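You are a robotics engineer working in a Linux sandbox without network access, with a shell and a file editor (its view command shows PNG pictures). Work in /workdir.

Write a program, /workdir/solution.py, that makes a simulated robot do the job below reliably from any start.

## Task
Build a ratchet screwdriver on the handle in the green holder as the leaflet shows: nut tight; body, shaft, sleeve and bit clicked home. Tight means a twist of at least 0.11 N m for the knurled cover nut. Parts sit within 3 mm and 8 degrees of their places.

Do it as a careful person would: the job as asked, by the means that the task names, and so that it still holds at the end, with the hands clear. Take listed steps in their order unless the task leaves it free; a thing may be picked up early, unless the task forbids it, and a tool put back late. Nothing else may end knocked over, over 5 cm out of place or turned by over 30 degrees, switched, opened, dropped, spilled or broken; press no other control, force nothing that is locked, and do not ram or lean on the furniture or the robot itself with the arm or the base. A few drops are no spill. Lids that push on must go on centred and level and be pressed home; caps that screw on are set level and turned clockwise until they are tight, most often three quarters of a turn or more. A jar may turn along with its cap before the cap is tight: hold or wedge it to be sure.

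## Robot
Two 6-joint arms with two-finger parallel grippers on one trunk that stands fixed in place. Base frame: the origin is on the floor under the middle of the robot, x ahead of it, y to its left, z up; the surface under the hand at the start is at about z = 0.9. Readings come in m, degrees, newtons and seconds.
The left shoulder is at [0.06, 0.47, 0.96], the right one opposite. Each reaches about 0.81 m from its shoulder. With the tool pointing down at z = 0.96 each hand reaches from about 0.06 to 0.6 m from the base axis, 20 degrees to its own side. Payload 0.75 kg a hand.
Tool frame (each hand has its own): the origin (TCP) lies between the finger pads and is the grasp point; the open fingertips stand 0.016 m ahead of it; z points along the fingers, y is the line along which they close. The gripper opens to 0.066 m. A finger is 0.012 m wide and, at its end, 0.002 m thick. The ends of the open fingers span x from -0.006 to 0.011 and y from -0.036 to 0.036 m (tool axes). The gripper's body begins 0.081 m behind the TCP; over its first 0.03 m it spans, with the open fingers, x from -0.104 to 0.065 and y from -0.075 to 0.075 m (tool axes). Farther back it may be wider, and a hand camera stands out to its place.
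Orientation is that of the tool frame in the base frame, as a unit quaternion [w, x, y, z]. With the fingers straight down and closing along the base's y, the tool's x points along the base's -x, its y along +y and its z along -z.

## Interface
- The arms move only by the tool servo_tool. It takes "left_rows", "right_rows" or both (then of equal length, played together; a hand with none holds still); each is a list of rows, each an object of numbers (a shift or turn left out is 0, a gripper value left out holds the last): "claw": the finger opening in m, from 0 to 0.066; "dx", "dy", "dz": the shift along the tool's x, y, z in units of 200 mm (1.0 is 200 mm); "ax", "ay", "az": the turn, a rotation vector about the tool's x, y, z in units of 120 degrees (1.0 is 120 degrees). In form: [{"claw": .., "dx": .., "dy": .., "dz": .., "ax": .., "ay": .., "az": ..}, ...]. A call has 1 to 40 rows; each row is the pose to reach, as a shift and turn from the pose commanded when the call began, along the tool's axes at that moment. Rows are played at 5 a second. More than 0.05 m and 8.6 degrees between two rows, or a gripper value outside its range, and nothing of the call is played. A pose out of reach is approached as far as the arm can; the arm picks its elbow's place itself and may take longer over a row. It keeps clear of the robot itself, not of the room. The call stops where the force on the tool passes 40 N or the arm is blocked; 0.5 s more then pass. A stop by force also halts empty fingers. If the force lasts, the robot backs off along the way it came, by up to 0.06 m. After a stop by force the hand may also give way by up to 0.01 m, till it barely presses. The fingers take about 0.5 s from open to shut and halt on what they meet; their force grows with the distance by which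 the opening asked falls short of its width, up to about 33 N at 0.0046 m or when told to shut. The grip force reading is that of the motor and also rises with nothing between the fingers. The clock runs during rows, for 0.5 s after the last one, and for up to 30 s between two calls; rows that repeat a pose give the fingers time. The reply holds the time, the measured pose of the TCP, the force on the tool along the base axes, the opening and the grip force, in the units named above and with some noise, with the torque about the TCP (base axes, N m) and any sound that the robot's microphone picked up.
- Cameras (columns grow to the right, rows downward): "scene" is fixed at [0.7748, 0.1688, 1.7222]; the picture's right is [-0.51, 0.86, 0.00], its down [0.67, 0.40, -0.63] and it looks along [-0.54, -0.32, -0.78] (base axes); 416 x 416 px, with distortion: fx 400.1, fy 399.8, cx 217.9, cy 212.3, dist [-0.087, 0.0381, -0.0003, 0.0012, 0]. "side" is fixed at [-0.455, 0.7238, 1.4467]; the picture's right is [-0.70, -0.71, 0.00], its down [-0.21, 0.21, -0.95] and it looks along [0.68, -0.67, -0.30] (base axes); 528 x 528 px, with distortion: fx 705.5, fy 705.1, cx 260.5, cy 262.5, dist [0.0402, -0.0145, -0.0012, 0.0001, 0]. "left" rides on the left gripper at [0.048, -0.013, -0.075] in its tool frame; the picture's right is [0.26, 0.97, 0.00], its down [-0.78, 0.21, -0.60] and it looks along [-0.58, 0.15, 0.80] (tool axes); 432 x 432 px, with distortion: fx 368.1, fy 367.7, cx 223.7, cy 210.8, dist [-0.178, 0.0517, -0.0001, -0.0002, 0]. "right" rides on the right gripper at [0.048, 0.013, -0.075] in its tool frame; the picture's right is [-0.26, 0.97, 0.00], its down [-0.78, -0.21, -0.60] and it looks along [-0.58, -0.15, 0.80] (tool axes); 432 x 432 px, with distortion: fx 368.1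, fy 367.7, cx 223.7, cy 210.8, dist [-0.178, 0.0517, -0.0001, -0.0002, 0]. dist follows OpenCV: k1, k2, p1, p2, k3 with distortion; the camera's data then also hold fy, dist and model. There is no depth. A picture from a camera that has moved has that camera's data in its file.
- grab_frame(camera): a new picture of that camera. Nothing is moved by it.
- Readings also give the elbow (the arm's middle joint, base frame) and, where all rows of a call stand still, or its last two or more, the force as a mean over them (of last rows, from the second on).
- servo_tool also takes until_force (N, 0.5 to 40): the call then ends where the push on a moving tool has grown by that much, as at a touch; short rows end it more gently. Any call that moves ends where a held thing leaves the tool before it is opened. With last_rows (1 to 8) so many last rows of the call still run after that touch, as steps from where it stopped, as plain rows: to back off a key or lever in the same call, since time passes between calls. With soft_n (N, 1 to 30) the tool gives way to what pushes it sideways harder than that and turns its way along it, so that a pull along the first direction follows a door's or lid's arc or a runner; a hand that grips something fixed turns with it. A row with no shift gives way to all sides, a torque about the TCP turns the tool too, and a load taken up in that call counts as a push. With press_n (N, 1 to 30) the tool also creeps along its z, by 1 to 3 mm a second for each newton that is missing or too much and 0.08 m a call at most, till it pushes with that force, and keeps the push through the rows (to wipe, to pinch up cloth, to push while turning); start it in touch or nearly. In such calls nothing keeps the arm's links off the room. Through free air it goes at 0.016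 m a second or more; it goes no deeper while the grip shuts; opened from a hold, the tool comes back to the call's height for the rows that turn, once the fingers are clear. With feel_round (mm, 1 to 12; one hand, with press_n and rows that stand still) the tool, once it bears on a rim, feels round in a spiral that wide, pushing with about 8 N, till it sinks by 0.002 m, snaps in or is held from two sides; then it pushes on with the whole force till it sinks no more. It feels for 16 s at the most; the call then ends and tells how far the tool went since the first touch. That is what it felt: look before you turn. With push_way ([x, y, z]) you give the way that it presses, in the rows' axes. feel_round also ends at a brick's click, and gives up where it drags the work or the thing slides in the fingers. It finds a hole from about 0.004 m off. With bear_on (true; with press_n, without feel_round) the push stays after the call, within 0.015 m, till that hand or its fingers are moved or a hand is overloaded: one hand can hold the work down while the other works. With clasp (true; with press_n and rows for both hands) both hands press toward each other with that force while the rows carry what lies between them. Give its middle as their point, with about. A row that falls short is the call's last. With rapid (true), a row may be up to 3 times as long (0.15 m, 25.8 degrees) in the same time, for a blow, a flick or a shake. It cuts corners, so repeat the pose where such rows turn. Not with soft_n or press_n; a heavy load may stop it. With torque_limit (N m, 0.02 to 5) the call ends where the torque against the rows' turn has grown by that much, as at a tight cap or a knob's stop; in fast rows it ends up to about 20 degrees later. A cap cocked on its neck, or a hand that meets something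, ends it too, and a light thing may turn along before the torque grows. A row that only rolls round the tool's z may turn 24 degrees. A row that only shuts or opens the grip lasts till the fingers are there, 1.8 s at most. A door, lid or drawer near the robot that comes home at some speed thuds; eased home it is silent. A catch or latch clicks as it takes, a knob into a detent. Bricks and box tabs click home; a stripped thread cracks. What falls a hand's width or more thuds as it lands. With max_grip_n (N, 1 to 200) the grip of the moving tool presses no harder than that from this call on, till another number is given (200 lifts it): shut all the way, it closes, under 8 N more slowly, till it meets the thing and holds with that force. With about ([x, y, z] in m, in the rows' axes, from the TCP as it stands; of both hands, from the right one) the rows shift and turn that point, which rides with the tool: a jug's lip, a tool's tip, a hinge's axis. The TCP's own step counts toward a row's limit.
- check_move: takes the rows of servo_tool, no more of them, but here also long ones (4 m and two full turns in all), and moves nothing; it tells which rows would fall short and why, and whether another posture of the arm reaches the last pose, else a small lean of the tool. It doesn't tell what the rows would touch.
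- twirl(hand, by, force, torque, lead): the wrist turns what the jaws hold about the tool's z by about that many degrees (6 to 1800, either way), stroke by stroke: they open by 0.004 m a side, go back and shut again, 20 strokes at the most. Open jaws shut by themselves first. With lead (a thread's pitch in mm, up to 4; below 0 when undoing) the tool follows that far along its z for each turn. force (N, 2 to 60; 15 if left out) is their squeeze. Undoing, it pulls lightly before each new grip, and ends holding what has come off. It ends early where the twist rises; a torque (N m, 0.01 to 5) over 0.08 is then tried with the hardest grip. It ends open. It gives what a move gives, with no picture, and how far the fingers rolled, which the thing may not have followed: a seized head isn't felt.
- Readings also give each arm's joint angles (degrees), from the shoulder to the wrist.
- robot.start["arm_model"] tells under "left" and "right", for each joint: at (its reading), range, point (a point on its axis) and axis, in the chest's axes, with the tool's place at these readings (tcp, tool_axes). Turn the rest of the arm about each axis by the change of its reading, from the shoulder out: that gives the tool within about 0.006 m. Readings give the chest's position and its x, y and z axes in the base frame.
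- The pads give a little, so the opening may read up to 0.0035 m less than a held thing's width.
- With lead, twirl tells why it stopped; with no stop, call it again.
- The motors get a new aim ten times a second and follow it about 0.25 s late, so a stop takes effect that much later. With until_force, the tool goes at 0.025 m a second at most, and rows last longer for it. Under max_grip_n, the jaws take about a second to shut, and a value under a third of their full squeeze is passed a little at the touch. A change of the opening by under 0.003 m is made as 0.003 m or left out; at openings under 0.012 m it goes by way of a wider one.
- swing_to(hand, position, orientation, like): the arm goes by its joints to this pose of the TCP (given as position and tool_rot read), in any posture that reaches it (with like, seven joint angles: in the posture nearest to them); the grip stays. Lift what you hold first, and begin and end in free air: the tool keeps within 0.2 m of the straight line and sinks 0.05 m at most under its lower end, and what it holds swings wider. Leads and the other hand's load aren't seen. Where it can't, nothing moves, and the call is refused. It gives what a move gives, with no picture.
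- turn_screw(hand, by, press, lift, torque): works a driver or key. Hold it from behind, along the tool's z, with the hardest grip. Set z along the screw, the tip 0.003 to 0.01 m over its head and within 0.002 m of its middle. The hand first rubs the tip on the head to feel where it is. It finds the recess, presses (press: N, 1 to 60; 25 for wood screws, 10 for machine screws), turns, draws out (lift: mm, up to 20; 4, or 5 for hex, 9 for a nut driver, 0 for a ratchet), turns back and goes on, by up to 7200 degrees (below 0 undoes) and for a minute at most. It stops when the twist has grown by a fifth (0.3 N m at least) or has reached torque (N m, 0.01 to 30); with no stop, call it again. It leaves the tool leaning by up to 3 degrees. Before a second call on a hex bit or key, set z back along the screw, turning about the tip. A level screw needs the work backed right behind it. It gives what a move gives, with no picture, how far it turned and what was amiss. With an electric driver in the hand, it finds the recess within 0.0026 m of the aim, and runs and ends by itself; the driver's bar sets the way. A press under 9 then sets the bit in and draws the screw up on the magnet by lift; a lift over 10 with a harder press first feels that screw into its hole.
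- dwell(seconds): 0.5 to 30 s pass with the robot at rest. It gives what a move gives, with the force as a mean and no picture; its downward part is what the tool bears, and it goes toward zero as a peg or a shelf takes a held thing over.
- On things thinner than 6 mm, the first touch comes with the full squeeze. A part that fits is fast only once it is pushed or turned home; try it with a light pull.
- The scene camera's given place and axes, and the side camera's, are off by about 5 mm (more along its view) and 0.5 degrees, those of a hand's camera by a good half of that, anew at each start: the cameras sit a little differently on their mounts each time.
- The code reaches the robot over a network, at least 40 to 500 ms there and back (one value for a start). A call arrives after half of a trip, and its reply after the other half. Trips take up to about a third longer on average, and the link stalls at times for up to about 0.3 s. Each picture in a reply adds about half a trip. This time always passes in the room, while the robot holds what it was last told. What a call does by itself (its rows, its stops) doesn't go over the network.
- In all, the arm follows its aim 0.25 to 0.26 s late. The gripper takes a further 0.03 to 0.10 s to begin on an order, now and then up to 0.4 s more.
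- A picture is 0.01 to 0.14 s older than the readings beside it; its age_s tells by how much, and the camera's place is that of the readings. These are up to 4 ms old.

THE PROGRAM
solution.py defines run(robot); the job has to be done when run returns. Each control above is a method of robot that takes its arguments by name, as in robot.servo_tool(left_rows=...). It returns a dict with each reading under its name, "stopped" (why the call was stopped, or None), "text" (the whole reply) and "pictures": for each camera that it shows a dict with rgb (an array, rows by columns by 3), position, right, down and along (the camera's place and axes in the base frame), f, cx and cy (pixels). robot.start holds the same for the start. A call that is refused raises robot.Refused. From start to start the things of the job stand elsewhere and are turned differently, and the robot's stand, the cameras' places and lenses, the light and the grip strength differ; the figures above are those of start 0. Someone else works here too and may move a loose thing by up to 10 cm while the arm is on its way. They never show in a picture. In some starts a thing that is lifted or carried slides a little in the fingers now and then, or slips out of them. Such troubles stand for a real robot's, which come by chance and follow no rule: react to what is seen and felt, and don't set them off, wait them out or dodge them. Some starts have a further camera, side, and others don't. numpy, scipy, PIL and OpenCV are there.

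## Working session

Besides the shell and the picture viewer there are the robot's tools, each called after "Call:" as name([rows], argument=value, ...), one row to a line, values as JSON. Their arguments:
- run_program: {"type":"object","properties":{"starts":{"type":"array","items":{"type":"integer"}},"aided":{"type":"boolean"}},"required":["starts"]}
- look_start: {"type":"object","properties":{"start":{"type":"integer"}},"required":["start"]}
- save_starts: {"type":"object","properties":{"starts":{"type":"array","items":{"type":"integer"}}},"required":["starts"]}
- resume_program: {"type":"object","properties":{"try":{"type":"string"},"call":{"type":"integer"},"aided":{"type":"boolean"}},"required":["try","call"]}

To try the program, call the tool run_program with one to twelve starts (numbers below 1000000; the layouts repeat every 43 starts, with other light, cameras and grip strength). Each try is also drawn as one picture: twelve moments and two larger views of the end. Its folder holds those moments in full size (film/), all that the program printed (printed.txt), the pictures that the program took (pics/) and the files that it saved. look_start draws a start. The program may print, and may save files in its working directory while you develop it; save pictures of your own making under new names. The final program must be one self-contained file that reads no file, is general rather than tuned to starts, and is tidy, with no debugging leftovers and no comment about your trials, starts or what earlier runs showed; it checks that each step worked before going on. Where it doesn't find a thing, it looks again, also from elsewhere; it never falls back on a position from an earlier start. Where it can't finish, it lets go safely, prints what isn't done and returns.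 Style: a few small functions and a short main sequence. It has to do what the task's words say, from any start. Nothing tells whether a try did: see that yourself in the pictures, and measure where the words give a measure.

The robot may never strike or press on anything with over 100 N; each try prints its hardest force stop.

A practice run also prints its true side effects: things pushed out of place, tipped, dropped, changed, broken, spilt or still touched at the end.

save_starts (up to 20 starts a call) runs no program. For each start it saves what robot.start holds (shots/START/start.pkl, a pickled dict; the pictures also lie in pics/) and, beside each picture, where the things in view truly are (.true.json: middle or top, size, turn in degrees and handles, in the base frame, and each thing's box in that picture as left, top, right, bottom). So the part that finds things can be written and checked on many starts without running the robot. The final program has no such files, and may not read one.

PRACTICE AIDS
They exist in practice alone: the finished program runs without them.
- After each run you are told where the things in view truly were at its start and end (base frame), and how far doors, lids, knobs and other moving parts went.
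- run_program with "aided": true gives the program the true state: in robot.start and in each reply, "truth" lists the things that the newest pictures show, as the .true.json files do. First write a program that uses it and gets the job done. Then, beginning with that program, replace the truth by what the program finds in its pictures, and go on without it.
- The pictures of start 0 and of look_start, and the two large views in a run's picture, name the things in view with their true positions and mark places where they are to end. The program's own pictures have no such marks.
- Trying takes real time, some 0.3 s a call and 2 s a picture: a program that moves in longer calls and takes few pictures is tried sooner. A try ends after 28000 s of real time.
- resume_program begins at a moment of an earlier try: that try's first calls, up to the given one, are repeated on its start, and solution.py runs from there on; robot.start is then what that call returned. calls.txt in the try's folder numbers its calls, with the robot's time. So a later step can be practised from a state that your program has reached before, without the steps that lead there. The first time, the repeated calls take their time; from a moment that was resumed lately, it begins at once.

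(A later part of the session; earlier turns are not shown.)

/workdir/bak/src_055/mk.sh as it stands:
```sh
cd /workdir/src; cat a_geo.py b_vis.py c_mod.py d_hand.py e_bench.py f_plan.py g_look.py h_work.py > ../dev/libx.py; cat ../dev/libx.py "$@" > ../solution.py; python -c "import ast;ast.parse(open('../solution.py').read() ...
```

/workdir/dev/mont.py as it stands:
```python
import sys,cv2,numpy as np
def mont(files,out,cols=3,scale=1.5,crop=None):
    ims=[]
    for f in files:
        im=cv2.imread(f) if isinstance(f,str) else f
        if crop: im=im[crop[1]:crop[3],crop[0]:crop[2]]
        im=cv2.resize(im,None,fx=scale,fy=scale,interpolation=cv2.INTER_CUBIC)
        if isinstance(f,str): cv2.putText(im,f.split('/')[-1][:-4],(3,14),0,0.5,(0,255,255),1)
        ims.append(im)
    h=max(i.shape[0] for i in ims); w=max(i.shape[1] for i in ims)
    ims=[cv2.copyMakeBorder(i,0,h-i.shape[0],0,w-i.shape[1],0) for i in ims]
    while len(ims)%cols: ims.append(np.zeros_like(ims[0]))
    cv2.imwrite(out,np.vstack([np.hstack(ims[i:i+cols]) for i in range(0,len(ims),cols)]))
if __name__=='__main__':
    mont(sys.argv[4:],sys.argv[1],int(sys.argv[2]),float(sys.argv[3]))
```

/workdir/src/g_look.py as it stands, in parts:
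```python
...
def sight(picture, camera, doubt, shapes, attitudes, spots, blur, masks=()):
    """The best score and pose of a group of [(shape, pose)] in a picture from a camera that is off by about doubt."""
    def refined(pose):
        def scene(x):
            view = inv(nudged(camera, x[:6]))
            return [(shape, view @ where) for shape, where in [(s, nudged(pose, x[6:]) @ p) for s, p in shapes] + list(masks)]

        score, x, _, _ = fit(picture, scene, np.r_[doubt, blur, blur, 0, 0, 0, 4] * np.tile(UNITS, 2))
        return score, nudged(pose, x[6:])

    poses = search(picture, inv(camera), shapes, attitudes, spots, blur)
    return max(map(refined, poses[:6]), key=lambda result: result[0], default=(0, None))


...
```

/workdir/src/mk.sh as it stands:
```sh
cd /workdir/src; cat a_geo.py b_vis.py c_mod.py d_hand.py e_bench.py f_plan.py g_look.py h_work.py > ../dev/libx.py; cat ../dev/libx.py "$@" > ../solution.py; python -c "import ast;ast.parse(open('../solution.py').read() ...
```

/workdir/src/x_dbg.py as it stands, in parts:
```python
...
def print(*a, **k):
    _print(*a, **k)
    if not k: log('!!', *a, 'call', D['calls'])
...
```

```bash
cd /workdir/src; sed -i 's/def refined(pose)/def scored(pose)/; s/map(refined, poses/map(scored, poses/' g_look.py; grep -n "refined\|scored" *.py; sh mk.sh; cd ..; cp solution.py bak/solution_final1.py; rm -r bak/src_055; cp -r src bak/src_055; python -c "
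import importlib.util as u; s=u.spec_from_file_location('s','solution.py'); m=u.module_from_spec(s); s.loader.exec_module(m); print(m.run)"; tail -5 solution.py
```

```text
b_vis.py:228:def refined(picture, scene, z):
b_vis.py:254:    score, z, owners, match = max((refined(picture, scaled, z) for z in starts), key=lambda result: result[0])
g_look.py:110:    def scored(pose):
g_look.py:119:    return max(map(scored, poses[:6]), key=lambda result: result[0], default=(0, None))
<function run at 0x7fcc5715bba0>
        print('Not done:', ', '.join(part.name for part in left))
        with suppress(Mishap):
            persist(bench, recover)
    with suppress(Mishap):
        persist(bench, withdraw)
```

Call:
run_program(starts=[40,41,42,83,84,85,105,108,109,112,116,120])

```text
start 40: the program ran to its end; ended at 2576 s after 1087 calls; force stops 0; side effects: none; picture: runs/055_start40/film.png
truly, at the start (base frame, m): small bronze bush middle [0.425, 0.237, 0.931], turned -93.0 degrees; steel pawl middle [0.423, 0.192, 0.929], turned -93.0 degrees; steel pawl middle [0.421, 0.147, 0.929], turned -93.0 degrees; ratchet gear middle [0.481, 0.164, 0.932], turned -93.0 degrees; fluted selector collar middle [0.477, 0.066, 0.932], turned -93.0 degrees; rod magnet middle [0.418, 0.102, 0.928], turned -93.0 degrees; ratchet body middle [0.484, 0.224, 0.927], turned -93.0 degrees; knurled cover nut middle [0.474, 0.008, 0.934], turned -93.0 degrees; screwdriver shaft middle [0.479, 0.114, 0.95], turned -93.0 degrees; bit holder sleeve middle [0.416, 0.057, 0.94], turned -93.0 degrees; new cross-head bit middle [0.477, -0.047, 0.903], turned 24.0 degrees; short twelve millimetre socket middle [0.413, -0.589, 0.919], turned -96.0 degrees; deep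 nineteen millimetre socket middle [0.474, -0.531, 0.938], turned -99.0 degrees; short nineteen millimetre socket middle [0.413, -0.65, 0.919], turned -94.0 degrees; beige parts board middle [0.45, 0.126, 0.912], turned -93.0 degrees; short twenty-two millimetre socket middle [0.485, -0.588, 0.919], turned -98.0 degrees
truly, at the end (base frame, m): small bronze bush middle [0.473, -0.12, 1.025], turned -152.0 degrees; steel pawl middle [0.473, -0.11, 1.033], turned 90.0 degrees; steel pawl middle [0.472, -0.13, 1.033], turned 90.0 degrees; ratchet gear middle [0.473, -0.12, 1.038], turned -92.0 degrees; fluted selector collar middle [0.473, -0.12, 1.026], turned -96.0 degrees; rod magnet middle [0.473, -0.12, 1.113], turned -127.0 degrees; ratchet body middle [0.473, -0.12, 1.017], turned -90.0 degrees; knurled cover nut middle [0.473, -0.12, 1.042], turned -120.0 degrees; screwdriver shaft middle [0.473, -0.12, 1.078], turned -92.0 degrees; bit holder sleeve middle [0.473, -0.12, 1.118], turned -91.0 degrees; new cross-head bit middle [0.473, -0.12, 1.132], turned 88.0 degrees; short twelve millimetre socket middle [0.413, -0.589, 0.919], turned -96.0 degrees; deep nineteen millimetre socket middle [0.474, -0.531, 0.938], turned -99.0 degrees; short nineteen millimetre socket middle [0.413, -0.65, 0.919], turned -94.0 degrees; short twenty-two millimetre socket middle [0.485, -0.588, 0.919], turned -98.0 degrees; deep twenty-four millimetre socket middle [0.549, -0.531, 0.938], turned -79.0 degrees
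the bush is not where it was
stopped in row 10 (right hand): the held thing left the tool; the commanded pose is now the measured one
stopped in row 16 (right hand): the arm was blocked (hand on something outside); the commanded pose is now the measured one

start 41: the program ran to its end; ended at 1630 s after 711 calls; force stops 0; side effects: none; picture: runs/055_start41/film.png
truly, at the start (base frame, m): small bronze bush middle [0.38, 0.125, 0.931], turned -88.0 degrees; steel pawl middle [0.382, 0.08, 0.929], turned -88.0 degrees; steel pawl middle [0.384, 0.035, 0.929], turned -88.0 degrees; ratchet gear middle [0.443, 0.058, 0.932], turned -88.0 degrees; fluted selector collar middle [0.447, -0.04, 0.932], turned -88.0 degrees; rod magnet middle [0.386, -0.01, 0.928], turned -88.0 degrees; ratchet body middle [0.441, 0.117, 0.927], turned -88.0 degrees; knurled cover nut middle [0.45, -0.098, 0.934], turned -88.0 degrees; screwdriver shaft middle [0.445, 0.008, 0.95], turned -88.0 degrees; bit holder sleeve middle [0.388, -0.055, 0.94], turned -88.0 degrees; new cross-head bit middle [0.509, -0.086, 0.903], turned -145.0 degrees; bare screwdriver handle middle [0.423, -0.27, 0.962], turned -90.0 degrees; beige parts board middle [0.415, 0.016, 0.912], turned -88.0 degrees
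truly, at the end (base frame, m): small bronze bush middle [0.423, -0.27, 1.025], turned -123.0 degrees; steel pawl middle [0.423, -0.26, 1.033], turned 88.0 degrees; steel pawl middle [0.422, -0.28, 1.033], turned -92.0 degrees; ratchet gear middle [0.423, -0.27, 1.038], turned -154.0 degrees; fluted selector collar middle [0.423, -0.27, 1.026], turned -91.0 degrees; rod magnet middle [0.423, -0.27, 1.113], turned -123.0 degrees; ratchet body middle [0.423, -0.27, 1.017], turned -92.0 degrees; knurled cover nut middle [0.423, -0.27, 1.042], turned -106.0 degrees; screwdriver shaft middle [0.423, -0.27, 1.078], turned -94.0 degrees; bit holder sleeve middle [0.423, -0.27, 1.118], turned -90.0 degrees; new cross-head bit middle [0.423, -0.27, 1.132], turned 29.0 degrees; bare screwdriver handle middle [0.423, -0.27, 0.962], turned -92.0 degrees; deep nineteen millimetre socket middle [0.424, -0.681, 0.938], turned -99.0 degrees; screwdriver leaflet middle [0.612, -0.365, 1.033], turned -86.0 degrees; short twelve millimetre socket middle [0.363, -0.739, 0.919], turned -96.0 degrees; deep twenty-four millimetre socket middle [0.499, -0.681, 0.938], turned -79.0 degrees

start 42: the program ran to its end; ended at 1884 s after 865 calls; force stops 0; side effects: none; picture: runs/055_start42/film.png
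truly, at the start (base frame, m): small bronze bush middle [0.416, 0.241, 0.931], turned -98.0 degrees; steel pawl middle [0.41, 0.197, 0.929], turned -98.0 degrees; steel pawl middle [0.404, 0.152, 0.929], turned -98.0 degrees; ratchet gear middle [0.466, 0.164, 0.932], turned -98.0 degrees; fluted selector collar middle [0.452, 0.067, 0.932], turned -98.0 degrees; rod magnet middle [0.397, 0.108, 0.928], turned -98.0 degrees; ratchet body middle [0.474, 0.223, 0.927], turned -98.0 degrees; knurled cover nut middle [0.444, 0.009, 0.934], turned -98.0 degrees; screwdriver shaft middle [0.459, 0.114, 0.95], turned -98.0 degrees; bit holder sleeve middle [0.391, 0.063, 0.94], turned -98.0 degrees; new cross-head bit middle [0.358, -0.073, 0.903], turned 34.0 degrees; deep nineteen millimetre socket middle [0.424, -0.531, 0.938], turned -99.0 degrees; short twelve millimetre socket middle [0.363, -0.589, 0.919], turned -96.0 degrees; beige parts board middle [0.431, 0.128, 0.912], turned -98.0 degrees; short twenty-two millimetre socket middle [0.435, -0.588, 0.919], turned -98.0 degrees; short nineteen millimetre socket middle [0.363, -0.65, 0.919], turned -94.0 degrees
truly, at the end (base frame, m): small bronze bush middle [0.423, -0.12, 1.025], turned -148.0 degrees; steel pawl middle [0.423, -0.11, 1.033], turned 88.0 degrees; steel pawl middle [0.423, -0.13, 1.033], turned 85.0 degrees; ratchet gear middle [0.423, -0.12, 1.038], turned -86.0 degrees; fluted selector collar middle [0.423, -0.12, 1.026], turned -95.0 degrees; rod magnet middle [0.422, -0.12, 1.113], turned -112.0 degrees; ratchet body middle [0.423, -0.12, 1.017], turned -92.0 degrees; knurled cover nut middle [0.423, -0.12, 1.042], turned -124.0 degrees; screwdriver shaft middle [0.423, -0.12, 1.078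], turned -146.0 degrees; bit holder sleeve middle [0.423, -0.12, 1.118], turned -84.0 degrees; new cross-head bit middle [0.423, -0.12, 1.132], turned 159.0 degrees; deep nineteen millimetre socket middle [0.424, -0.531, 0.938], turned -99.0 degrees; short twelve millimetre socket middle [0.363, -0.589, 0.919], turned -96.0 degrees; short twenty-two millimetre socket middle [0.435, -0.588, 0.919], turned -98.0 degrees; short nineteen millimetre socket middle [0.363, -0.65, 0.919], turned -94.0 degrees; deep twenty-four millimetre socket middle [0.499, -0.531, 0.938], turned -79.0 degrees

start 83: the program ran to its end; ended at 2648 s after 1103 calls; force stops 0; side effects: none; picture: runs/055_start83/film.png
truly, at the start (base frame, m): small bronze bush middle [0.425, 0.237, 0.931], turned -93.0 degrees; steel pawl middle [0.423, 0.192, 0.929], turned -93.0 degrees; steel pawl middle [0.421, 0.147, 0.929], turned -93.0 degrees; ratchet gear middle [0.481, 0.164, 0.932], turned -93.0 degrees; fluted selector collar middle [0.477, 0.066, 0.932], turned -93.0 degrees; rod magnet middle [0.418, 0.102, 0.928], turned -93.0 degrees; ratchet body middle [0.484, 0.224, 0.927], turned -93.0 degrees; knurled cover nut middle [0.474, 0.008, 0.934], turned -93.0 degrees; screwdriver shaft middle [0.479, 0.114, 0.95], turned -93.0 degrees; bit holder sleeve middle [0.416, 0.057, 0.94], turned -93.0 degrees; short twelve millimetre socket middle [0.413, -0.589, 0.919], turned -96.0 degrees; deep nineteen millimetre socket middle [0.474, -0.531, 0.938], turned -99.0 degrees; beige parts board middle [0.45, 0.126, 0.912], turned -93.0 degrees; short nineteen millimetre socket middle [0.413, -0.65, 0.919], turned -94.0 degrees; short twenty-two millimetre socket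 middle [0.485, -0.588, 0.919], turned -98.0 degrees; deep twenty-four millimetre socket middle [0.549, -0.531, 0.938], turned -79.0 degrees
truly, at the end (base frame, m): small bronze bush middle [0.473, -0.12, 1.025], turned -122.0 degrees; steel pawl middle [0.473, -0.11, 1.033], turned 93.0 degrees; steel pawl middle [0.472, -0.13, 1.033], turned 88.0 degrees; ratchet gear middle [0.473, -0.12, 1.038], turned -92.0 degrees; fluted selector collar middle [0.473, -0.12, 1.026], turned -94.0 degrees; rod magnet middle [0.473, -0.12, 1.113], turned -141.0 degrees; ratchet body middle [0.473, -0.12, 1.017], turned -92.0 degrees; knurled cover nut middle [0.473, -0.12, 1.042], turned -92.0 degrees; screwdriver shaft middle [0.473, -0.12, 1.078], turned -92.0 degrees; bit holder sleeve middle [0.473, -0.12, 1.118], turned -92.0 degrees; new cross-head bit middle [0.473, -0.12, 1.132], turned 90.0 degrees; short twelve millimetre socket middle [0.413, -0.589, 0.919], turned -96.0 degrees; deep nineteen millimetre socket middle [0.474, -0.531, 0.938], turned -99.0 degrees; short nineteen millimetre socket middle [0.413, -0.65, 0.919], turned -94.0 degrees; short twenty-two millimetre socket middle [0.485, -0.588, 0.919], turned -98.0 degrees; deep twenty-four millimetre socket middle [0.549, -0.531, 0.938], turned -79.0 degrees
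stopped in row 10 (right hand): the held thing left the tool; the commanded pose is now the measured one

start 84: the program ran to its end; ended at 1996 s after 928 calls; force stops 0; side effects: none; picture: runs/055_start84/film.png
truly, at the start (base frame, m): small bronze bush middle [0.38, 0.125, 0.931], turned -88.0 degrees; steel pawl middle [0.382, 0.08, 0.929], turned -88.0 degrees; steel pawl middle [0.384, 0.035, 0.929], turned -88.0 degrees; ratchet gear middle [0.443, 0.058, 0.932], turned -88.0 degrees; fluted selector collar middle [0.447, -0.04, 0.932], turned -88.0 degrees; rod magnet middle [0.386, -0.01, 0.928], turned -88.0 degrees; ratchet body middle [0.441, 0.117, 0.927], turned -88.0 degrees; knurled cover nut middle [0.45, -0.098, 0.934], turned -88.0 degrees; screwdriver shaft middle [0.445, 0.008, 0.95], turned -88.0 degrees; bit holder sleeve middle [0.388, -0.055, 0.94], turned -88.0 degrees; new cross-head bit middle [0.509, -0.086, 0.903], turned -145.0 degrees; beige parts board middle [0.415, 0.016, 0.912], turned -88.0 degrees; bare screwdriver handle middle [0.423, -0.27, 0.962], turned -90.0 degrees
truly, at the end (base frame, m): small bronze bush middle [0.423, -0.27, 1.025], turned -123.0 degrees; steel pawl middle [0.423, -0.26, 1.033], turned 89.0 degrees; steel pawl middle [0.423, -0.28, 1.033], turned -90.0 degrees; ratchet gear middle [0.423, -0.269, 1.038], turned -150.0 degrees; fluted selector collar middle [0.423, -0.27, 1.026], turned -90.0 degrees; rod magnet middle [0.423, -0.269, 1.113], turned -119.0 degrees; ratchet body middle [0.423, -0.27, 1.017], turned -90.0 degrees; knurled cover nut middle [0.423, -0.27, 1.042], turned -90.0 degrees; screwdriver shaft middle [0.423, -0.269, 1.078], turned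 -90.0 degrees; bit holder sleeve middle [0.423, -0.269, 1.118], turned -91.0 degrees; new cross-head bit middle [0.423, -0.269, 1.132], turned 30.0 degrees; bare screwdriver handle middle [0.423, -0.27, 0.962], turned -90.0 degrees; deep nineteen millimetre socket middle [0.424, -0.681, 0.938], turned -99.0 degrees; screwdriver leaflet middle [0.612, -0.365, 1.033], turned -86.0 degrees; short twelve millimetre socket middle [0.363, -0.739, 0.919], turned -96.0 degrees; deep twenty-four millimetre socket middle [0.499, -0.681, 0.938], turned -79.0 degrees

start 85: the program ran to its end; ended at 2121 s after 905 calls; force stops 0; side effects: none; picture: runs/055_start85/film.png
truly, at the start (base frame, m): small bronze bush middle [0.416, 0.241, 0.931], turned -98.0 degrees; steel pawl middle [0.41, 0.197, 0.929], turned -98.0 degrees; steel pawl middle [0.404, 0.152, 0.929], turned -98.0 degrees; ratchet gear middle [0.466, 0.164, 0.932], turned -98.0 degrees; fluted selector collar middle [0.452, 0.067, 0.932], turned -98.0 degrees; rod magnet middle [0.397, 0.108, 0.928], turned -98.0 degrees; ratchet body middle [0.474, 0.223, 0.927], turned -98.0 degrees; knurled cover nut middle [0.444, 0.009, 0.934], turned -98.0 degrees; screwdriver shaft middle [0.459, 0.114, 0.95], turned -98.0 degrees; bit holder sleeve middle [0.391, 0.063, 0.94], turned -98.0 degrees; new cross-head bit middle [0.358, -0.073, 0.903], turned 34.0 degrees; deep nineteen millimetre socket middle [0.424, -0.531, 0.938], turned -99.0 degrees; short twelve millimetre socket middle [0.363, -0.589, 0.919], turned -96.0 degrees; beige parts board middle [0.431, 0.128, 0.912], turned -98.0 degrees; short twenty-two millimetre socket middle [0.435, -0.588, 0.919], turned -98.0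 degrees; short nineteen millimetre socket middle [0.363, -0.65, 0.919], turned -94.0 degrees
truly, at the end (base frame, m): small bronze bush middle [0.423, -0.12, 1.025], turned -32.0 degrees; steel pawl middle [0.423, -0.11, 1.033], turned 88.0 degrees; steel pawl middle [0.423, -0.13, 1.033], turned 88.0 degrees; ratchet gear middle [0.423, -0.12, 1.038], turned -93.0 degrees; fluted selector collar middle [0.423, -0.12, 1.026], turned -93.0 degrees; rod magnet middle [0.424, -0.12, 1.113], turned -127.0 degrees; ratchet body middle [0.423, -0.12, 1.017], turned -92.0 degrees; knurled cover nut middle [0.423, -0.12, 1.042], turned -124.0 degrees; screwdriver shaft middle [0.423, -0.12, 1.078], turned -94.0 degrees; bit holder sleeve middle [0.423, -0.12, 1.118], turned -94.0 degrees; new cross-head bit middle [0.423, -0.12, 1.132], turned 89.0 degrees; deep nineteen millimetre socket middle [0.424, -0.531, 0.938], turned -99.0 degrees; short twelve millimetre socket middle [0.363, -0.589, 0.919], turned -96.0 degrees; short twenty-two millimetre socket middle [0.435, -0.588, 0.919], turned -98.0 degrees; short nineteen millimetre socket middle [0.363, -0.65, 0.919], turned -94.0 degrees; deep twenty-four millimetre socket middle [0.499, -0.531, 0.938], turned -79.0 degrees

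start 105: the program ran to its end; ended at 1984 s after 867 calls; force stops 0; side effects: none; picture: runs/055_start105/film.png
truly, at the start (base frame, m): small bronze bush middle [0.383, 0.184, 0.931], turned -90.0 degrees; steel pawl middle [0.383, 0.139, 0.929], turned -90.0 degrees; steel pawl middle [0.383, 0.094, 0.929], turned -90.0 degrees; ratchet gear middle [0.443, 0.113, 0.932], turned -90.0 degrees; fluted selector collar middle [0.443, 0.015, 0.932], turned -90.0 degrees; rod magnet middle [0.383, 0.049, 0.928], turned -90.0 degrees; ratchet body middle [0.443, 0.173, 0.927], turned -90.0 degrees; knurled cover nut middle [0.443, -0.043, 0.934], turned -90.0 degrees; screwdriver shaft middle [0.443, 0.063, 0.95], turned -90.0 degrees; bit holder sleeve middle [0.383, 0.004, 0.94], turned -90.0 degrees; new cross-head bit middle [0.318, -0.09, 0.903], turned 108.0 degrees; beige parts board middle [0.413, 0.074, 0.912], turned -90.0 degrees; deep nineteen millimetre socket middle [0.424, -0.631, 0.938], turned -99.0 degrees; short twelve millimetre socket middle [0.363, -0.689, 0.919], turned -96.0 degrees; bare screwdriver handle middle [0.423, -0.22, 0.962], turned -90.0 degrees; deep twenty-four millimetre socket middle [0.499, -0.631, 0.938], turned -79.0 degrees
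truly, at the end (base frame, m): small bronze bush middle [0.423, -0.22, 1.025], turned -123.0 degrees; steel pawl middle [0.423, -0.21, 1.033], turned 89.0 degrees; steel pawl middle [0.423, -0.23, 1.033], turned 89.0 degrees; ratchet gear middle [0.423, -0.22, 1.038], turned -92.0 degrees; fluted selector collar middle [0.423, -0.22, 1.026], turned -92.0 degrees; ratchet body middle [0.423, -0.22, 1.017], turned -91.0 degrees; knurled cover nut middle [0.423, -0.22, 1.042], turned -121.0 degrees; screwdriver shaft middle [0.423, -0.22, 1.078], turned -92.0 degrees; bit holder sleeve middle [0.423, -0.22, 1.118], turned -91.0 degrees; new cross-head bit middle [0.423, -0.22, 1.132], turned 31.0 degrees; deep nineteen millimetre socket middle [0.424, -0.631, 0.938], turned -99.0 degrees; bare screwdriver handle middle [0.423, -0.22, 0.962], turned -91.0 degrees; short twelve millimetre socket middle [0.363, -0.689, 0.919], turned -96.0 degrees; screwdriver leaflet middle [0.573, -0.324, 1.033], turned -96.0 degrees; short twenty-two millimetre socket middle [0.435, -0.688, 0.919], turned -98.0 degrees; short nineteen millimetre socket middle [0.363, -0.75, 0.919], turned -94.0 degrees

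start 108: the program ran to its end; ended at 1774 s after 758 calls; force stops 0; side effects: none; picture: runs/055_start108/film.png
truly, at the start (base frame, m): small bronze bush middle [0.383, 0.157, 0.931], turned -81.0 degrees; steel pawl middle [0.39, 0.112, 0.929], turned -81.0 degrees; steel pawl middle [0.396, 0.068, 0.929], turned -81.0 degrees; ratchet gear middle [0.453, 0.097, 0.932], turned -81.0 degrees; fluted selector collar middle [0.468, 0.0, 0.932], turned -81.0 degrees; rod magnet middle [0.403, 0.023, 0.928], turned -81.0 degrees; ratchet body middle [0.443, 0.156, 0.927], turned -81.0 degrees; knurled cover nut middle [0.477, -0.057, 0.934], turned -81.0 degrees; screwdriver shaft middle [0.46, 0.047, 0.95], turned -81.0 degrees; bit holder sleeve middle [0.41, -0.021, 0.94], turned -81.0 degrees; new cross-head bit middle [0.35, -0.148, 0.903], turned -127.0 degrees; bare screwdriver handle middle [0.423, -0.22, 0.962], turned -90.0 degrees; beige parts board middle [0.429, 0.053, 0.912], turned -81.0 degrees; screwdriver leaflet middle [0.64, -0.25, 1.033], turned -90.0 degrees
truly, at the end (base frame, m): small bronze bush middle [0.423, -0.22, 1.025], turned -122.0 degrees; steel pawl middle [0.423, -0.21, 1.033], turned 89.0 degrees; steel pawl middle [0.423, -0.23, 1.033], turned 89.0 degrees; ratchet gear middle [0.423, -0.22, 1.038], turned -151.0 degrees; fluted selector collar middle [0.423, -0.22, 1.026], turned -92.0 degrees; rod magnet middle [0.423, -0.22, 1.113], turned -92.0 degrees; ratchet body middle [0.423, -0.22, 1.017], turned -91.0 degrees; knurled cover nut middle [0.423, -0.22, 1.042], turned -92.0 degrees; screwdriver shaft middle [0.423, -0.22, 1.078], turned -91.0 degrees; bit holder sleeve middle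 [0.423, -0.22, 1.118], turned -90.0 degrees; new cross-head bit middle [0.423, -0.22, 1.132], turned 95.0 degrees; deep nineteen millimetre socket middle [0.424, -0.631, 0.938], turned -99.0 degrees; bare screwdriver handle middle [0.423, -0.22, 0.962], turned -91.0 degrees; short twelve millimetre socket middle [0.363, -0.689, 0.919], turned -96.0 degrees; deep twenty-four millimetre socket middle [0.499, -0.631, 0.938], turned -79.0 degrees; short twenty-two millimetre socket middle [0.435, -0.688, 0.919], turned -98.0 degrees
the magnet is not where it was

start 109: the program ran to its end; ended at 2064 s after 837 calls; force stops 0; side effects: none; picture: runs/055_start109/film.png
truly, at the start (base frame, m): small bronze bush middle [0.393, 0.174, 0.931], turned -89.0 degrees; steel pawl middle [0.394, 0.129, 0.929], turned -89.0 degrees; steel pawl middle [0.394, 0.084, 0.929], turned -89.0 degrees; ratchet gear middle [0.454, 0.105, 0.932], turned -89.0 degrees; fluted selector collar middle [0.455, 0.007, 0.932], turned -89.0 degrees; rod magnet middle [0.395, 0.039, 0.928], turned -89.0 degrees; ratchet body middle [0.453, 0.164, 0.927], turned -89.0 degrees; knurled cover nut middle [0.456, -0.051, 0.934], turned -89.0 degrees; screwdriver shaft middle [0.455, 0.055, 0.95], turned -89.0 degrees; bit holder sleeve middle [0.396, -0.006, 0.94], turned -89.0 degrees; new cross-head bit middle [0.309, -0.054, 0.903], turned 67.0 degrees; deep nineteen millimetre socket middle [0.424, -0.631, 0.938], turned -99.0 degrees; beige parts board middle [0.424, 0.064, 0.912], turned -89.0 degrees; short twelve millimetre socket middle [0.363, -0.689, 0.919], turned -96.0 degrees; bare screwdriver handle middle [0.423, -0.22, 0.962], turned -90.0 degrees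; deep twenty-four millimetre socket middle [0.499, -0.631, 0.938], turned -79.0 degrees
truly, at the end (base frame, m): small bronze bush middle [0.423, -0.22, 1.025], turned -116.0 degrees; steel pawl middle [0.423, -0.21, 1.033], turned 89.0 degrees; steel pawl middle [0.423, -0.23, 1.033], turned 89.0 degrees; ratchet gear middle [0.423, -0.22, 1.038], turned -151.0 degrees; fluted selector collar middle [0.423, -0.22, 1.026], turned -94.0 degrees; ratchet body middle [0.423, -0.22, 1.017], turned -91.0 degrees; knurled cover nut middle [0.423, -0.22, 1.042], turned -105.0 degrees; screwdriver shaft middle [0.423, -0.22, 1.078], turned -91.0 degrees; bit holder sleeve middle [0.423, -0.22, 1.118], turned -90.0 degrees; new cross-head bit middle [0.423, -0.22, 1.132], turned 91.0 degrees; deep nineteen millimetre socket middle [0.424, -0.631, 0.938], turned -99.0 degrees; bare screwdriver handle middle [0.423, -0.22, 0.962], turned -91.0 degrees; short twelve millimetre socket middle [0.363, -0.689, 0.919], turned -96.0 degrees; deep twenty-four millimetre socket middle [0.499, -0.631, 0.938], turned -79.0 degrees; short twenty-two millimetre socket middle [0.435, -0.688, 0.919], turned -98.0 degrees; short nineteen millimetre socket middle [0.363, -0.75, 0.919], turned -94.0 degrees

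start 112: the program ran to its end; ended at 1835 s after 808 calls; force stops 0; side effects: none; picture: runs/055_start112/film.png
truly, at the start (base frame, m): small bronze bush middle [0.307, 0.195, 0.931], turned -78.0 degrees; steel pawl middle [0.317, 0.151, 0.929], turned -78.0 degrees; steel pawl middle [0.326, 0.107, 0.929], turned -78.0 degrees; ratchet gear middle [0.381, 0.14, 0.932], turned -78.0 degrees; fluted selector collar middle [0.401, 0.044, 0.932], turned -78.0 degrees; rod magnet middle [0.336, 0.063, 0.928], turned -78.0 degrees; ratchet body middle [0.368, 0.198, 0.927], turned -78.0 degrees; knurled cover nut middle [0.414, -0.013, 0.934], turned -78.0 degrees; screwdriver shaft middle [0.391, 0.091, 0.95], turned -78.0 degrees; bit holder sleeve middle [0.345, 0.019, 0.94], turned -78.0 degrees; new cross-head bit middle [0.302, -0.143, 0.903], turned 6.0 degrees; deep nineteen millimetre socket middle [0.374, -0.581, 0.938], turned -99.0 degrees; beige parts board middle [0.36, 0.094, 0.912], turned -78.0 degrees; deep twenty-four millimetre socket middle [0.449, -0.581, 0.938], turned -79.0 degrees; short twelve millimetre socket middle [0.313, -0.639, 0.919], turned -96.0 degrees; short twenty-two millimetre socket middle [0.385, -0.638, 0.919], turned -98.0 degrees
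truly, at the end (base frame, m): small bronze bush middle [0.373, -0.17, 1.025], turned -93.0 degrees; steel pawl middle [0.373, -0.16, 1.033], turned 89.0 degrees; steel pawl middle [0.373, -0.18, 1.033], turned 89.0 degrees; ratchet gear middle [0.373, -0.17, 1.038], turned -87.0 degrees; fluted selector collar middle [0.373, -0.17, 1.026], turned -93.0 degrees; rod magnet middle [0.373, -0.17, 1.113], turned -87.0 degrees; ratchet body middle [0.373, -0.17, 1.017], turned -91.0 degrees; knurled cover nut middle [0.373, -0.17, 1.042], turned -123.0 degrees; screwdriver shaft middle [0.373, -0.17, 1.078], turned -87.0 degrees; bit holder sleeve middle [0.373, -0.17, 1.118], turned -87.0 degrees; new cross-head bit middle [0.373, -0.17, 1.132], turned -22.0 degrees; deep nineteen millimetre socket middle [0.374, -0.581, 0.938], turned -99.0 degrees; short twelve millimetre socket middle [0.313, -0.639, 0.919], turned -96.0 degrees; deep twenty-four millimetre socket middle [0.449, -0.581, 0.938], turned -79.0 degrees; short twenty-two millimetre socket middle [0.385, -0.638, 0.919], turned -98.0 degrees; deep seventeen millimetre socket middle [0.452, -0.639, 0.938], turned -78.0 degrees

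start 116: the program ran to its end; ended at 1795 s after 782 calls; force stops 0; side effects: none; picture: runs/055_start116/film.png
truly, at the start (base frame, m): small bronze bush middle [0.425, 0.115, 0.931], turned -100.0 degrees; steel pawl middle [0.417, 0.071, 0.929], turned -100.0 degrees; steel pawl middle [0.409, 0.026, 0.929], turned -100.0 degrees; ratchet gear middle [0.472, 0.035, 0.932], turned -100.0 degrees; fluted selector collar middle [0.454, -0.061, 0.932], turned -100.0 degrees; rod magnet middle [0.401, -0.018, 0.928], turned -100.0 degrees; ratchet body middle [0.483, 0.094, 0.927], turned -100.0 degrees; knurled cover nut middle [0.444, -0.118, 0.934], turned -100.0 degrees; screwdriver shaft middle [0.463, -0.014, 0.95], turned -100.0 degrees; bit holder sleeve middle [0.393, -0.062, 0.94], turned -100.0 degrees; new cross-head bit middle [0.314, -0.057, 0.903], turned 152.0 degrees; bare screwdriver handle middle [0.423, -0.27, 0.962], turned -90.0 degrees; beige parts board middle [0.435, 0.001, 0.912], turned -100.0 degrees; screwdriver leaflet middle [0.64, -0.3, 1.033], turned -90.0 degrees
truly, at the end (base frame, m): small bronze bush middle [0.423, -0.27, 1.025], turned -122.0 degrees; steel pawl middle [0.423, -0.26, 1.033], turned 89.0 degrees; steel pawl middle [0.423, -0.28, 1.033], turned 89.0 degrees; ratchet gear middle [0.423, -0.27, 1.038], turned -90.0 degrees; fluted selector collar middle [0.423, -0.27, 1.026], turned -90.0 degrees; ratchet body middle [0.423, -0.27, 1.017], turned -91.0 degrees; knurled cover nut middle [0.423, -0.27, 1.042], turned -121.0 degrees; screwdriver shaft middle [0.423, -0.27, 1.078], turned -91.0 degrees; bit holder sleeve middle [0.423, -0.27, 1.118], turned -151.0 degrees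; new cross-head bit middle [0.423, -0.27, 1.132], turned 30.0 degrees; bare screwdriver handle middle [0.423, -0.27, 0.962], turned -91.0 degrees; deep nineteen millimetre socket middle [0.424, -0.681, 0.938], turned -99.0 degrees; short twelve millimetre socket middle [0.363, -0.739, 0.919], turned -96.0 degrees; deep twenty-four millimetre socket middle [0.499, -0.681, 0.938], turned -79.0 degrees; short twenty-two millimetre socket middle [0.435, -0.738, 0.919], turned -98.0 degrees; screwdriver leaflet middle [0.64, -0.3, 1.033], turned -90.0 degrees
the body is not where it was

start 120: the program ran to its end; ended at 2403 s after 1113 calls; force stops 0; side effects: none; picture: runs/055_start120/film.png
truly, at the start (base frame, m): small bronze bush middle [0.296, 0.192, 0.931], turned -44.0 degrees; steel pawl middle [0.328, 0.16, 0.929], turned -44.0 degrees; steel pawl middle [0.361, 0.129, 0.929], turned -44.0 degrees; ratchet gear middle [0.388, 0.186, 0.932], turned -44.0 degrees; fluted selector collar middle [0.458, 0.118, 0.932], turned -44.0 degrees; rod magnet middle [0.393, 0.098, 0.928], turned -44.0 degrees; ratchet body middle [0.344, 0.228, 0.927], turned -44.0 degrees; knurled cover nut middle [0.5, 0.078, 0.934], turned -44.0 degrees; screwdriver shaft middle [0.424, 0.152, 0.95], turned -44.0 degrees; bit holder sleeve middle [0.425, 0.067, 0.94], turned -44.0 degrees; new cross-head bit middle [0.404, -0.03, 0.903], turned 150.0 degrees; beige parts board middle [0.396, 0.137, 0.912], turned -44.0 degrees; yellow rag middle [0.58, 0.382, 0.903], its own corners [[0.403, 0.353, 0.902], [0.595, 0.211, 0.904], [0.754, 0.41, 0.901], [0.558, 0.56, 0.903]], 95% lying open; bare screwdriver handle middle [0.596, -0.069, 0.962],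 turned -45.0 degrees
truly, at the end (base frame, m): small bronze bush middle [0.596, -0.069, 1.025], turned -77.0 degrees; steel pawl middle [0.589, -0.062, 1.033], turned -44.0 degrees; steel pawl middle [0.603, -0.076, 1.033], turned -47.0 degrees; ratchet gear middle [0.596, -0.068, 1.038], turned -45.0 degrees; fluted selector collar middle [0.596, -0.069, 1.026], turned -47.0 degrees; rod magnet middle [0.596, -0.069, 1.113], turned -12.0 degrees; ratchet body middle [0.596, -0.069, 1.017], turned -45.0 degrees; knurled cover nut middle [0.596, -0.069, 1.042], turned -75.0 degrees; screwdriver shaft middle [0.596, -0.068, 1.078], turned 15.0 degrees; bit holder sleeve middle [0.596, -0.068, 1.118], turned -39.0 degrees; new cross-head bit middle [0.596, -0.069, 1.132], turned 142.0 degrees; yellow rag middle [0.58, 0.382, 0.903], its own corners [[0.403, 0.353, 0.902], [0.595, 0.211, 0.904], [0.754, 0.41, 0.901], [0.558, 0.56, 0.903]], 95% lying open; beige parts board middle [0.395, 0.137, 0.912], turned -44.0 degrees
the body is not where it was
the shaft is not where it was
```

```bash
cd /workdir; ls runs/055_start40 | head; ls runs/055_start40/pics | wc -l; head -5 runs/055_start40/calls.txt | cut -c1-250; for d in runs/055_start*; do echo "$d snap $(grep -c snap $d/calls.txt) thud $(grep -c thud $d/calls.txt)"; done; grep -nE "left the tool|blocked" runs/055_start*/calls.txt | cut -c1-250
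```

```text
calls.txt
film
film.png
pics
printed.txt
solution.py
392
1 3.8 s servo_tool
2 4.8 s swing_to
3 9.1 s servo_tool
4 10.0 s swing_to
5 10.2 s grab_frame
runs/055_start105 snap 0 thud 0
runs/055_start108 snap 0 thud 0
runs/055_start109 snap 0 thud 0
runs/055_start112 snap 0 thud 0
runs/055_start116 snap 0 thud 0
runs/055_start120 snap 0 thud 0
runs/055_start40 snap 0 thud 0
runs/055_start41 snap 0 thud 0
runs/055_start42 snap 0 thud 0
runs/055_start83 snap 0 thud 0
runs/055_start84 snap 0 thud 0
runs/055_start85 snap 0 thud 0
```

View /workdir/runs/055_start40/film.png

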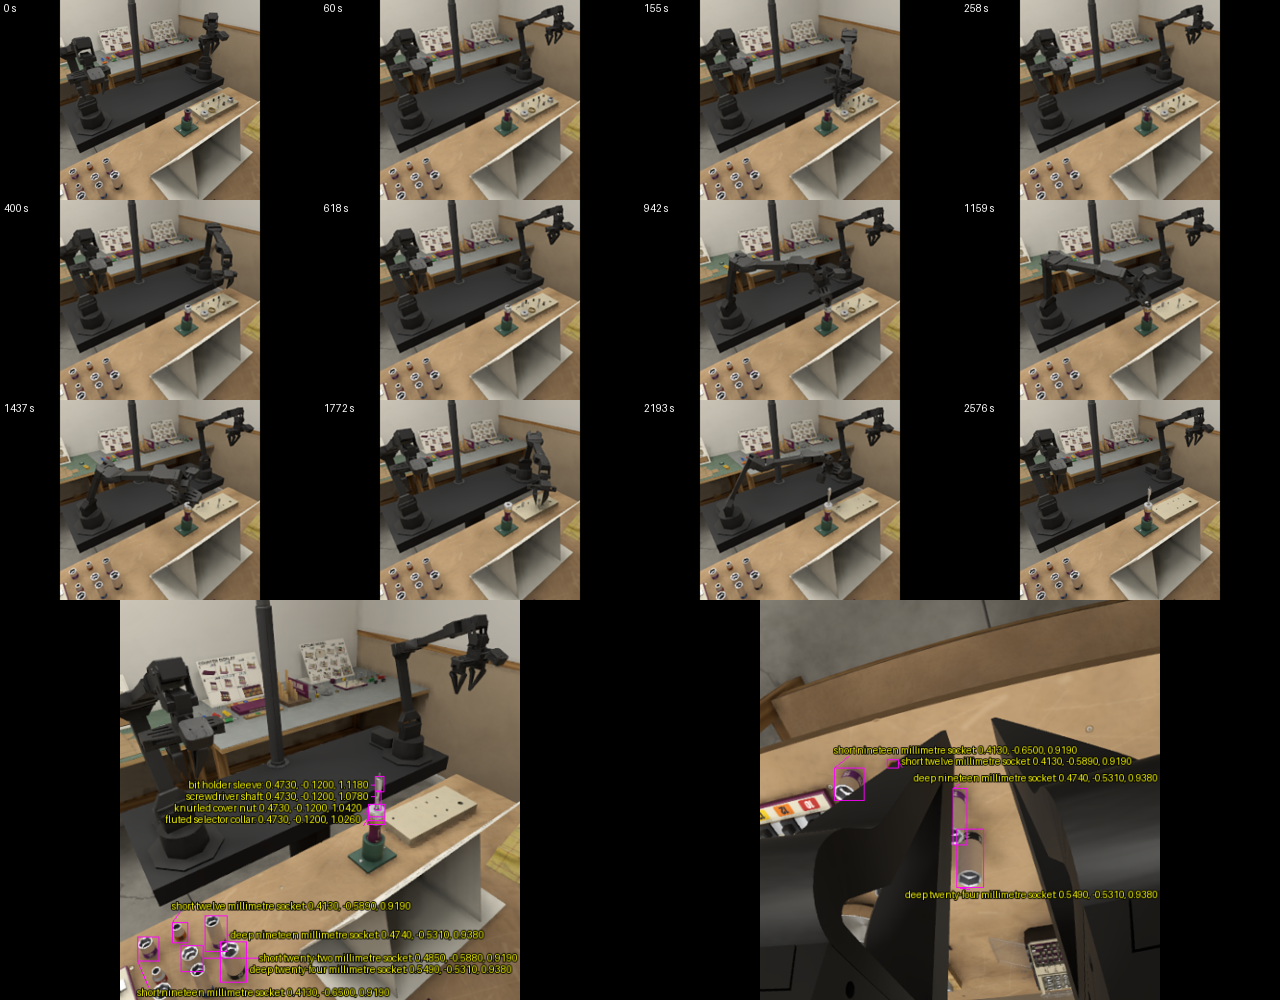

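```bash
cd /workdir; cat runs/055_start40/printed.txt; ls runs/055_start40/pics | grep png | tr '\n' ' ' | cut -c1-3300; echo; grep -n swing runs/055_start40/calls.txt | awk '{print $1 "@" $2}' | sed 's/^[0-9]*://' | tr '\n' ' '; echo; sed -n 60,125p src/d_hand.py
```

```text
the bush is not where it was
stopped in row 10 (right hand): the held thing left the tool; the commanded pose is now the measured one
stopped in row 16 (right hand): the arm was blocked (hand on something outside); the commanded pose is now the measured one
000_left.png 000_right.png 000_scene.png 000_side.png 006_scene.png 009_right.png 010_right.png 013_right.png 019_left.png 022_left.png 028_right.png 031_right.png 032_right.png 038_left.png 040_left.png 044_left.png 058_left.png 061_left.png 076_left.png 079_left.png 081_left.png 083_left.png 092_left.png 094_left.png 1015_right.png 1017_right.png 1032_left.png 1038_left.png 1043_right.png 1045_right.png 1054_right.png 1068_right.png 1070_right.png 1081_left.png 1086_right.png 1088_right.png 1090_right.png 1098_right.png 1100_right.png 110_right.png 1114_right.png 1118_right.png 1120_right.png 1128_right.png 112_right.png 1131_right.png 1133_right.png 1135_right.png 1151_right.png 115_right.png 121_right.png 124_right.png 143_right.png 146_right.png 148_right.png 150_right.png 168_right.png 173_left.png 178_left.png 181_left.png 183_left.png 185_left.png 187_left.png 189_left.png 191_left.png 193_left.png 203_left.png 205_left.png 219_right.png 221_right.png 223_right.png 229_right.png 231_right.png 240_right.png 243_right.png 248_left.png 250_left.png 252_left.png 260_left.png 262_left.png 276_right.png 278_right.png 283_right.png 293_right.png 295_right.png 304_right.png 308_right.png 312_left.png 314_left.png 316_left.png 322_left.png 324_left.png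 336_right.png 339_right.png 342_right.png 348_right.png 350_right.png 357_right.png 361_right.png 365_left.png 367_left.png 369_left.png 375_left.png 377_left.png 389_right.png 391_right.png 393_right.png 402_right.png 404_right.png 418_right.png 422_right.png 424_right.png 426_right.png 430_right.png 438_right.png 440_right.png 453_right.png 456_right.png 458_right.png 460_right.png 463_right.png 472_right.png 474_right.png 479_right.png 482_right.png 484_right.png 486_right.png 499_right.png 509_right.png 518_right.png 531_right.png 541_right.png 555_right.png 564_right.png 573_right.png 585_right.png 596_right.png 598_right.png 600_right.png 609_right.png 617_right.png 628_right.png 635_right.png 643_right.png 651_right.png 660_right.png 668_right.png 677_right.png 685_right.png 692_right.png 699_right.png 707_right.png 715_right.png 722_right.png 729_right.png 736_right.png 744_right.png 752_right.png 759_right.png 766_right.png 775_left.png 777_left.png 780_left.png 801_left.png 803_left.png 816_left.png 822_right.png 824_right.png 834_right.png 848_right.png 850_right.png 861_right.png 864_right.png 866_right.png 868_right.png 882_right.png 884_right.png 886_right.png 890_right.png 901_right.png 903_right.png 929_right.png 932_right.png 934_right.png 936_right.png 940_right.png 951_right.png 953_right.png 965_right.png 968_right.png 970_right.png 972_right.png 983_right.png 987_right.png 989_right.png 993_right.png 

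2@4.8 4@10.0 12@34.1 18@60.9 25@112.2 85@258.9 141@378.1 146@390.8 182@490.6 209@555.0 235@618.7 269@698.6 291@750.5 319@824.0 342@878.0 542@1330.9 715@1749.0 761@1849.0 949@2241.1 967@2294.2 972@2307.8 976@2328.1 1015@2420.4 1019@2439.4 1087@2575.9 
        way = abs(self.angles() - self.checked).sum() / DEG
        return np.minimum(np.repeat([1, 0.3], 3) * min(0.5 + 0.04 * way, 4) * scale, 4.5)

    def fingers(self, tool, opening, shape=FINGER.mask()):
        return [(shape, tool @ frame([0, side * opening * MM / 2, 0], np.diag([1, side, 1]))) for side in (1, -1)]

    def limbs(self, tool, opening):
        pitch, roll = joints(self.side, tool)[4:] / DEG
        wrist = tool @ frame([0, 0, -WRIST_TO_TCP]) @ spin(z=-roll) @ spin(y=-pitch)
        return self.fingers(tool, opening) + [(GRIPPER, tool), (FOREARM_SHAPE, wrist)]

    def levers(self, point):
        """How far a point of the tool moves for each joint's turn."""
        q = self.angles() + self.offsets
        return np.array([(forward(self.side, q + 1e-5 * unit) - forward(self.side, q)) @ point[:, 3] / 1e-5
                         for unit in np.eye(6)])[:, :3]

    def snap(self):
        return Picture(self.robot.grab_frame(camera=self.side)['pictures'][self.side])

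    def send(self, aims, opening=None, lag=30, **options):
        """Plays poses as rows; the arm has to end within lag mm of them."""
        for first in range(0, len(aims), 40):
            rows = []
            for aim in aims[first:first + 40]:
                amounts = change(np.eye(4), inv(self.aim) @ aim) / np.repeat([0.2, 120 * DEG], 3)
                rows.append(dict(zip(('dx', 'dy', 'dz', 'ax', 'ay', 'az'), map(float, amounts))))
                if opening is not None:
                    rows[-1]['claw'] = float(min(opening, 66) * MM)
            self.reply = self.robot.servo_tool(**{f'{self.side}_rows': rows}, **options)
            self.clicked |= 'snap' in self.reply['text']
            self.thudded |= 'thud' in self.reply['text']
            held = forward(self.side, self.angles() - self.sag)
            trouble = self.reply['stopped'] or np.linalg.norm(held[:3, 3] - aim[:3, 3]) > lag * MM and 'the arm is held back'
            self.aim = held if trouble else aim
            require(not trouble, trouble)

    def swing(self, pose):
        """Through free air to a pose; this also makes sure where the arm is told to be."""
        rotation = np.roll(Rotation.from_matrix(pose[:3, :3]).as_quat(), 1)
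        like = np.insert(joints(self.side, pose) / DEG * np.where(self.side == 'left', MIRROR, 1), 2, 0)
        self.reply = self.robot.swing_to(hand=self.side, position=pose[:3, 3].tolist(), orientation=rotation.tolist(),
                                         like=like.tolist())
        self.aim = pose

    def grip(self, opening, force=200):
        self.send([self.aim] * 2, opening, max_grip_n=force)
        return self.width()

    def drive(self, goals, opening=None, learn=True):
        """Through joint angles: each joint is led by its play in the way it turns, and at the end eased again."""
        ways = np.clip(np.diff([self.angles(), *goals], axis=0) / (0.03 * DEG), -1, 1)
        for k in range(1, len(ways)):
            ways[k] = np.where(ways[k] == 0, ways[k - 1], ways[k])
        aims = [goal - self.sag + way * self.play for goal, way in zip(goals, ways)]
        aims = [forward(self.side, q) for q in aims + [aims[-1]] * 2 + [goals[-1] - self.sag]]
        self.send([aim for pair in zip([self.aim] + aims, aims) for aim in between(*pair, 48, 8.4)], opening)
        if learn:
            miss = np.clip(self.angles() - goals[-1], -1.5 * DEG, 1.5 * DEG)
            lesson = np.array([0.2, 0.5, 0.25, 0.2, 0.25, 0.2]) * miss * (abs(ways[-1]) == 1)
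            self.sag = np.clip(self.sag + 0.55 * lesson, SAG - 0.65 * DEG, SAG + 0.65 * DEG)
            self.play = np.clip(self.play - 0.45 * lesson * ways[-1], 0.5 * PLAY, 1.7 * PLAY)

    def way(self, poses, step):
        """Poses along straight ways from here through the given ones, turning as the joints would."""
        way = []
```

```bash
cd /workdir; P=runs/055_start40/pics; python dev/mont.py v/a.png 4 0.8 $P/993_right.png $P/1015_right.png $P/1017_right.png $P/1032_left.png $P/1038_left.png $P/1043_right.png $P/1045_right.png $P/1054_right.png $P/1068_right.png $P/1070_right.png $P/1081_left.png $P/1086_right.png; sed -n 925,985p runs/055_start40/calls.txt | awk '{printf "%s@%s%s ", $1,$2,substr($4,1,2)}'; echo; grep -n swing runs/055_start83/calls.txt | awk '{print $1 "@" $2}' | sed 's/^[0-9]*://' | tr '\n' ' '
```

```text
925@2199.1se 926@2199.3gr 927@2201.3se 928@2203.2se 929@2205.0se 930@2205.2gr 931@2207.5se 932@2209.4se 933@2210.6se 934@2212.5se 935@2214.4se 936@2216.3se 937@2218.2se 938@2220.3se 939@2222.2se 940@2223.3se 941@2225.3se 942@2227.2se 943@2229.2se 944@2230.6se 945@2232.5se 946@2236.5se 947@2237.7se 948@2240.2se 949@2241.1sw 950@2254.7se 951@2258.8se 952@2259.0gr 953@2261.0se 954@2261.2gr 955@2263.6se 956@2265.5se 957@2267.4se 958@2269.3se 959@2271.3se 960@2273.3se 961@2275.2se 962@2277.3se 963@2278.7se 964@2280.8se 965@2290.5se 966@2293.2se 967@2294.2sw 968@2301.7se 969@2301.9gr 970@2304.3se 971@2306.8se 972@2307.8sw 973@2310.6se 974@2310.8gr 975@2327.2se 976@2328.1sw 977@2337.0se 978@2337.9se 979@2338.1gr 980@2340.6se 981@2340.8gr 982@2343.3se 983@2345.2se 984@2347.1se 985@2349.1se 
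2@4.7 4@10.7 14@39.6 22@76.1 64@214.8 100@299.2 158@426.8 184@487.9 220@573.4 255@654.0 299@757.6 335@840.6 374@940.1 399@999.5 651@1579.0 819@1990.4 852@2072.1 1042@2500.7 1046@2520.1 1103@2648.2 
```

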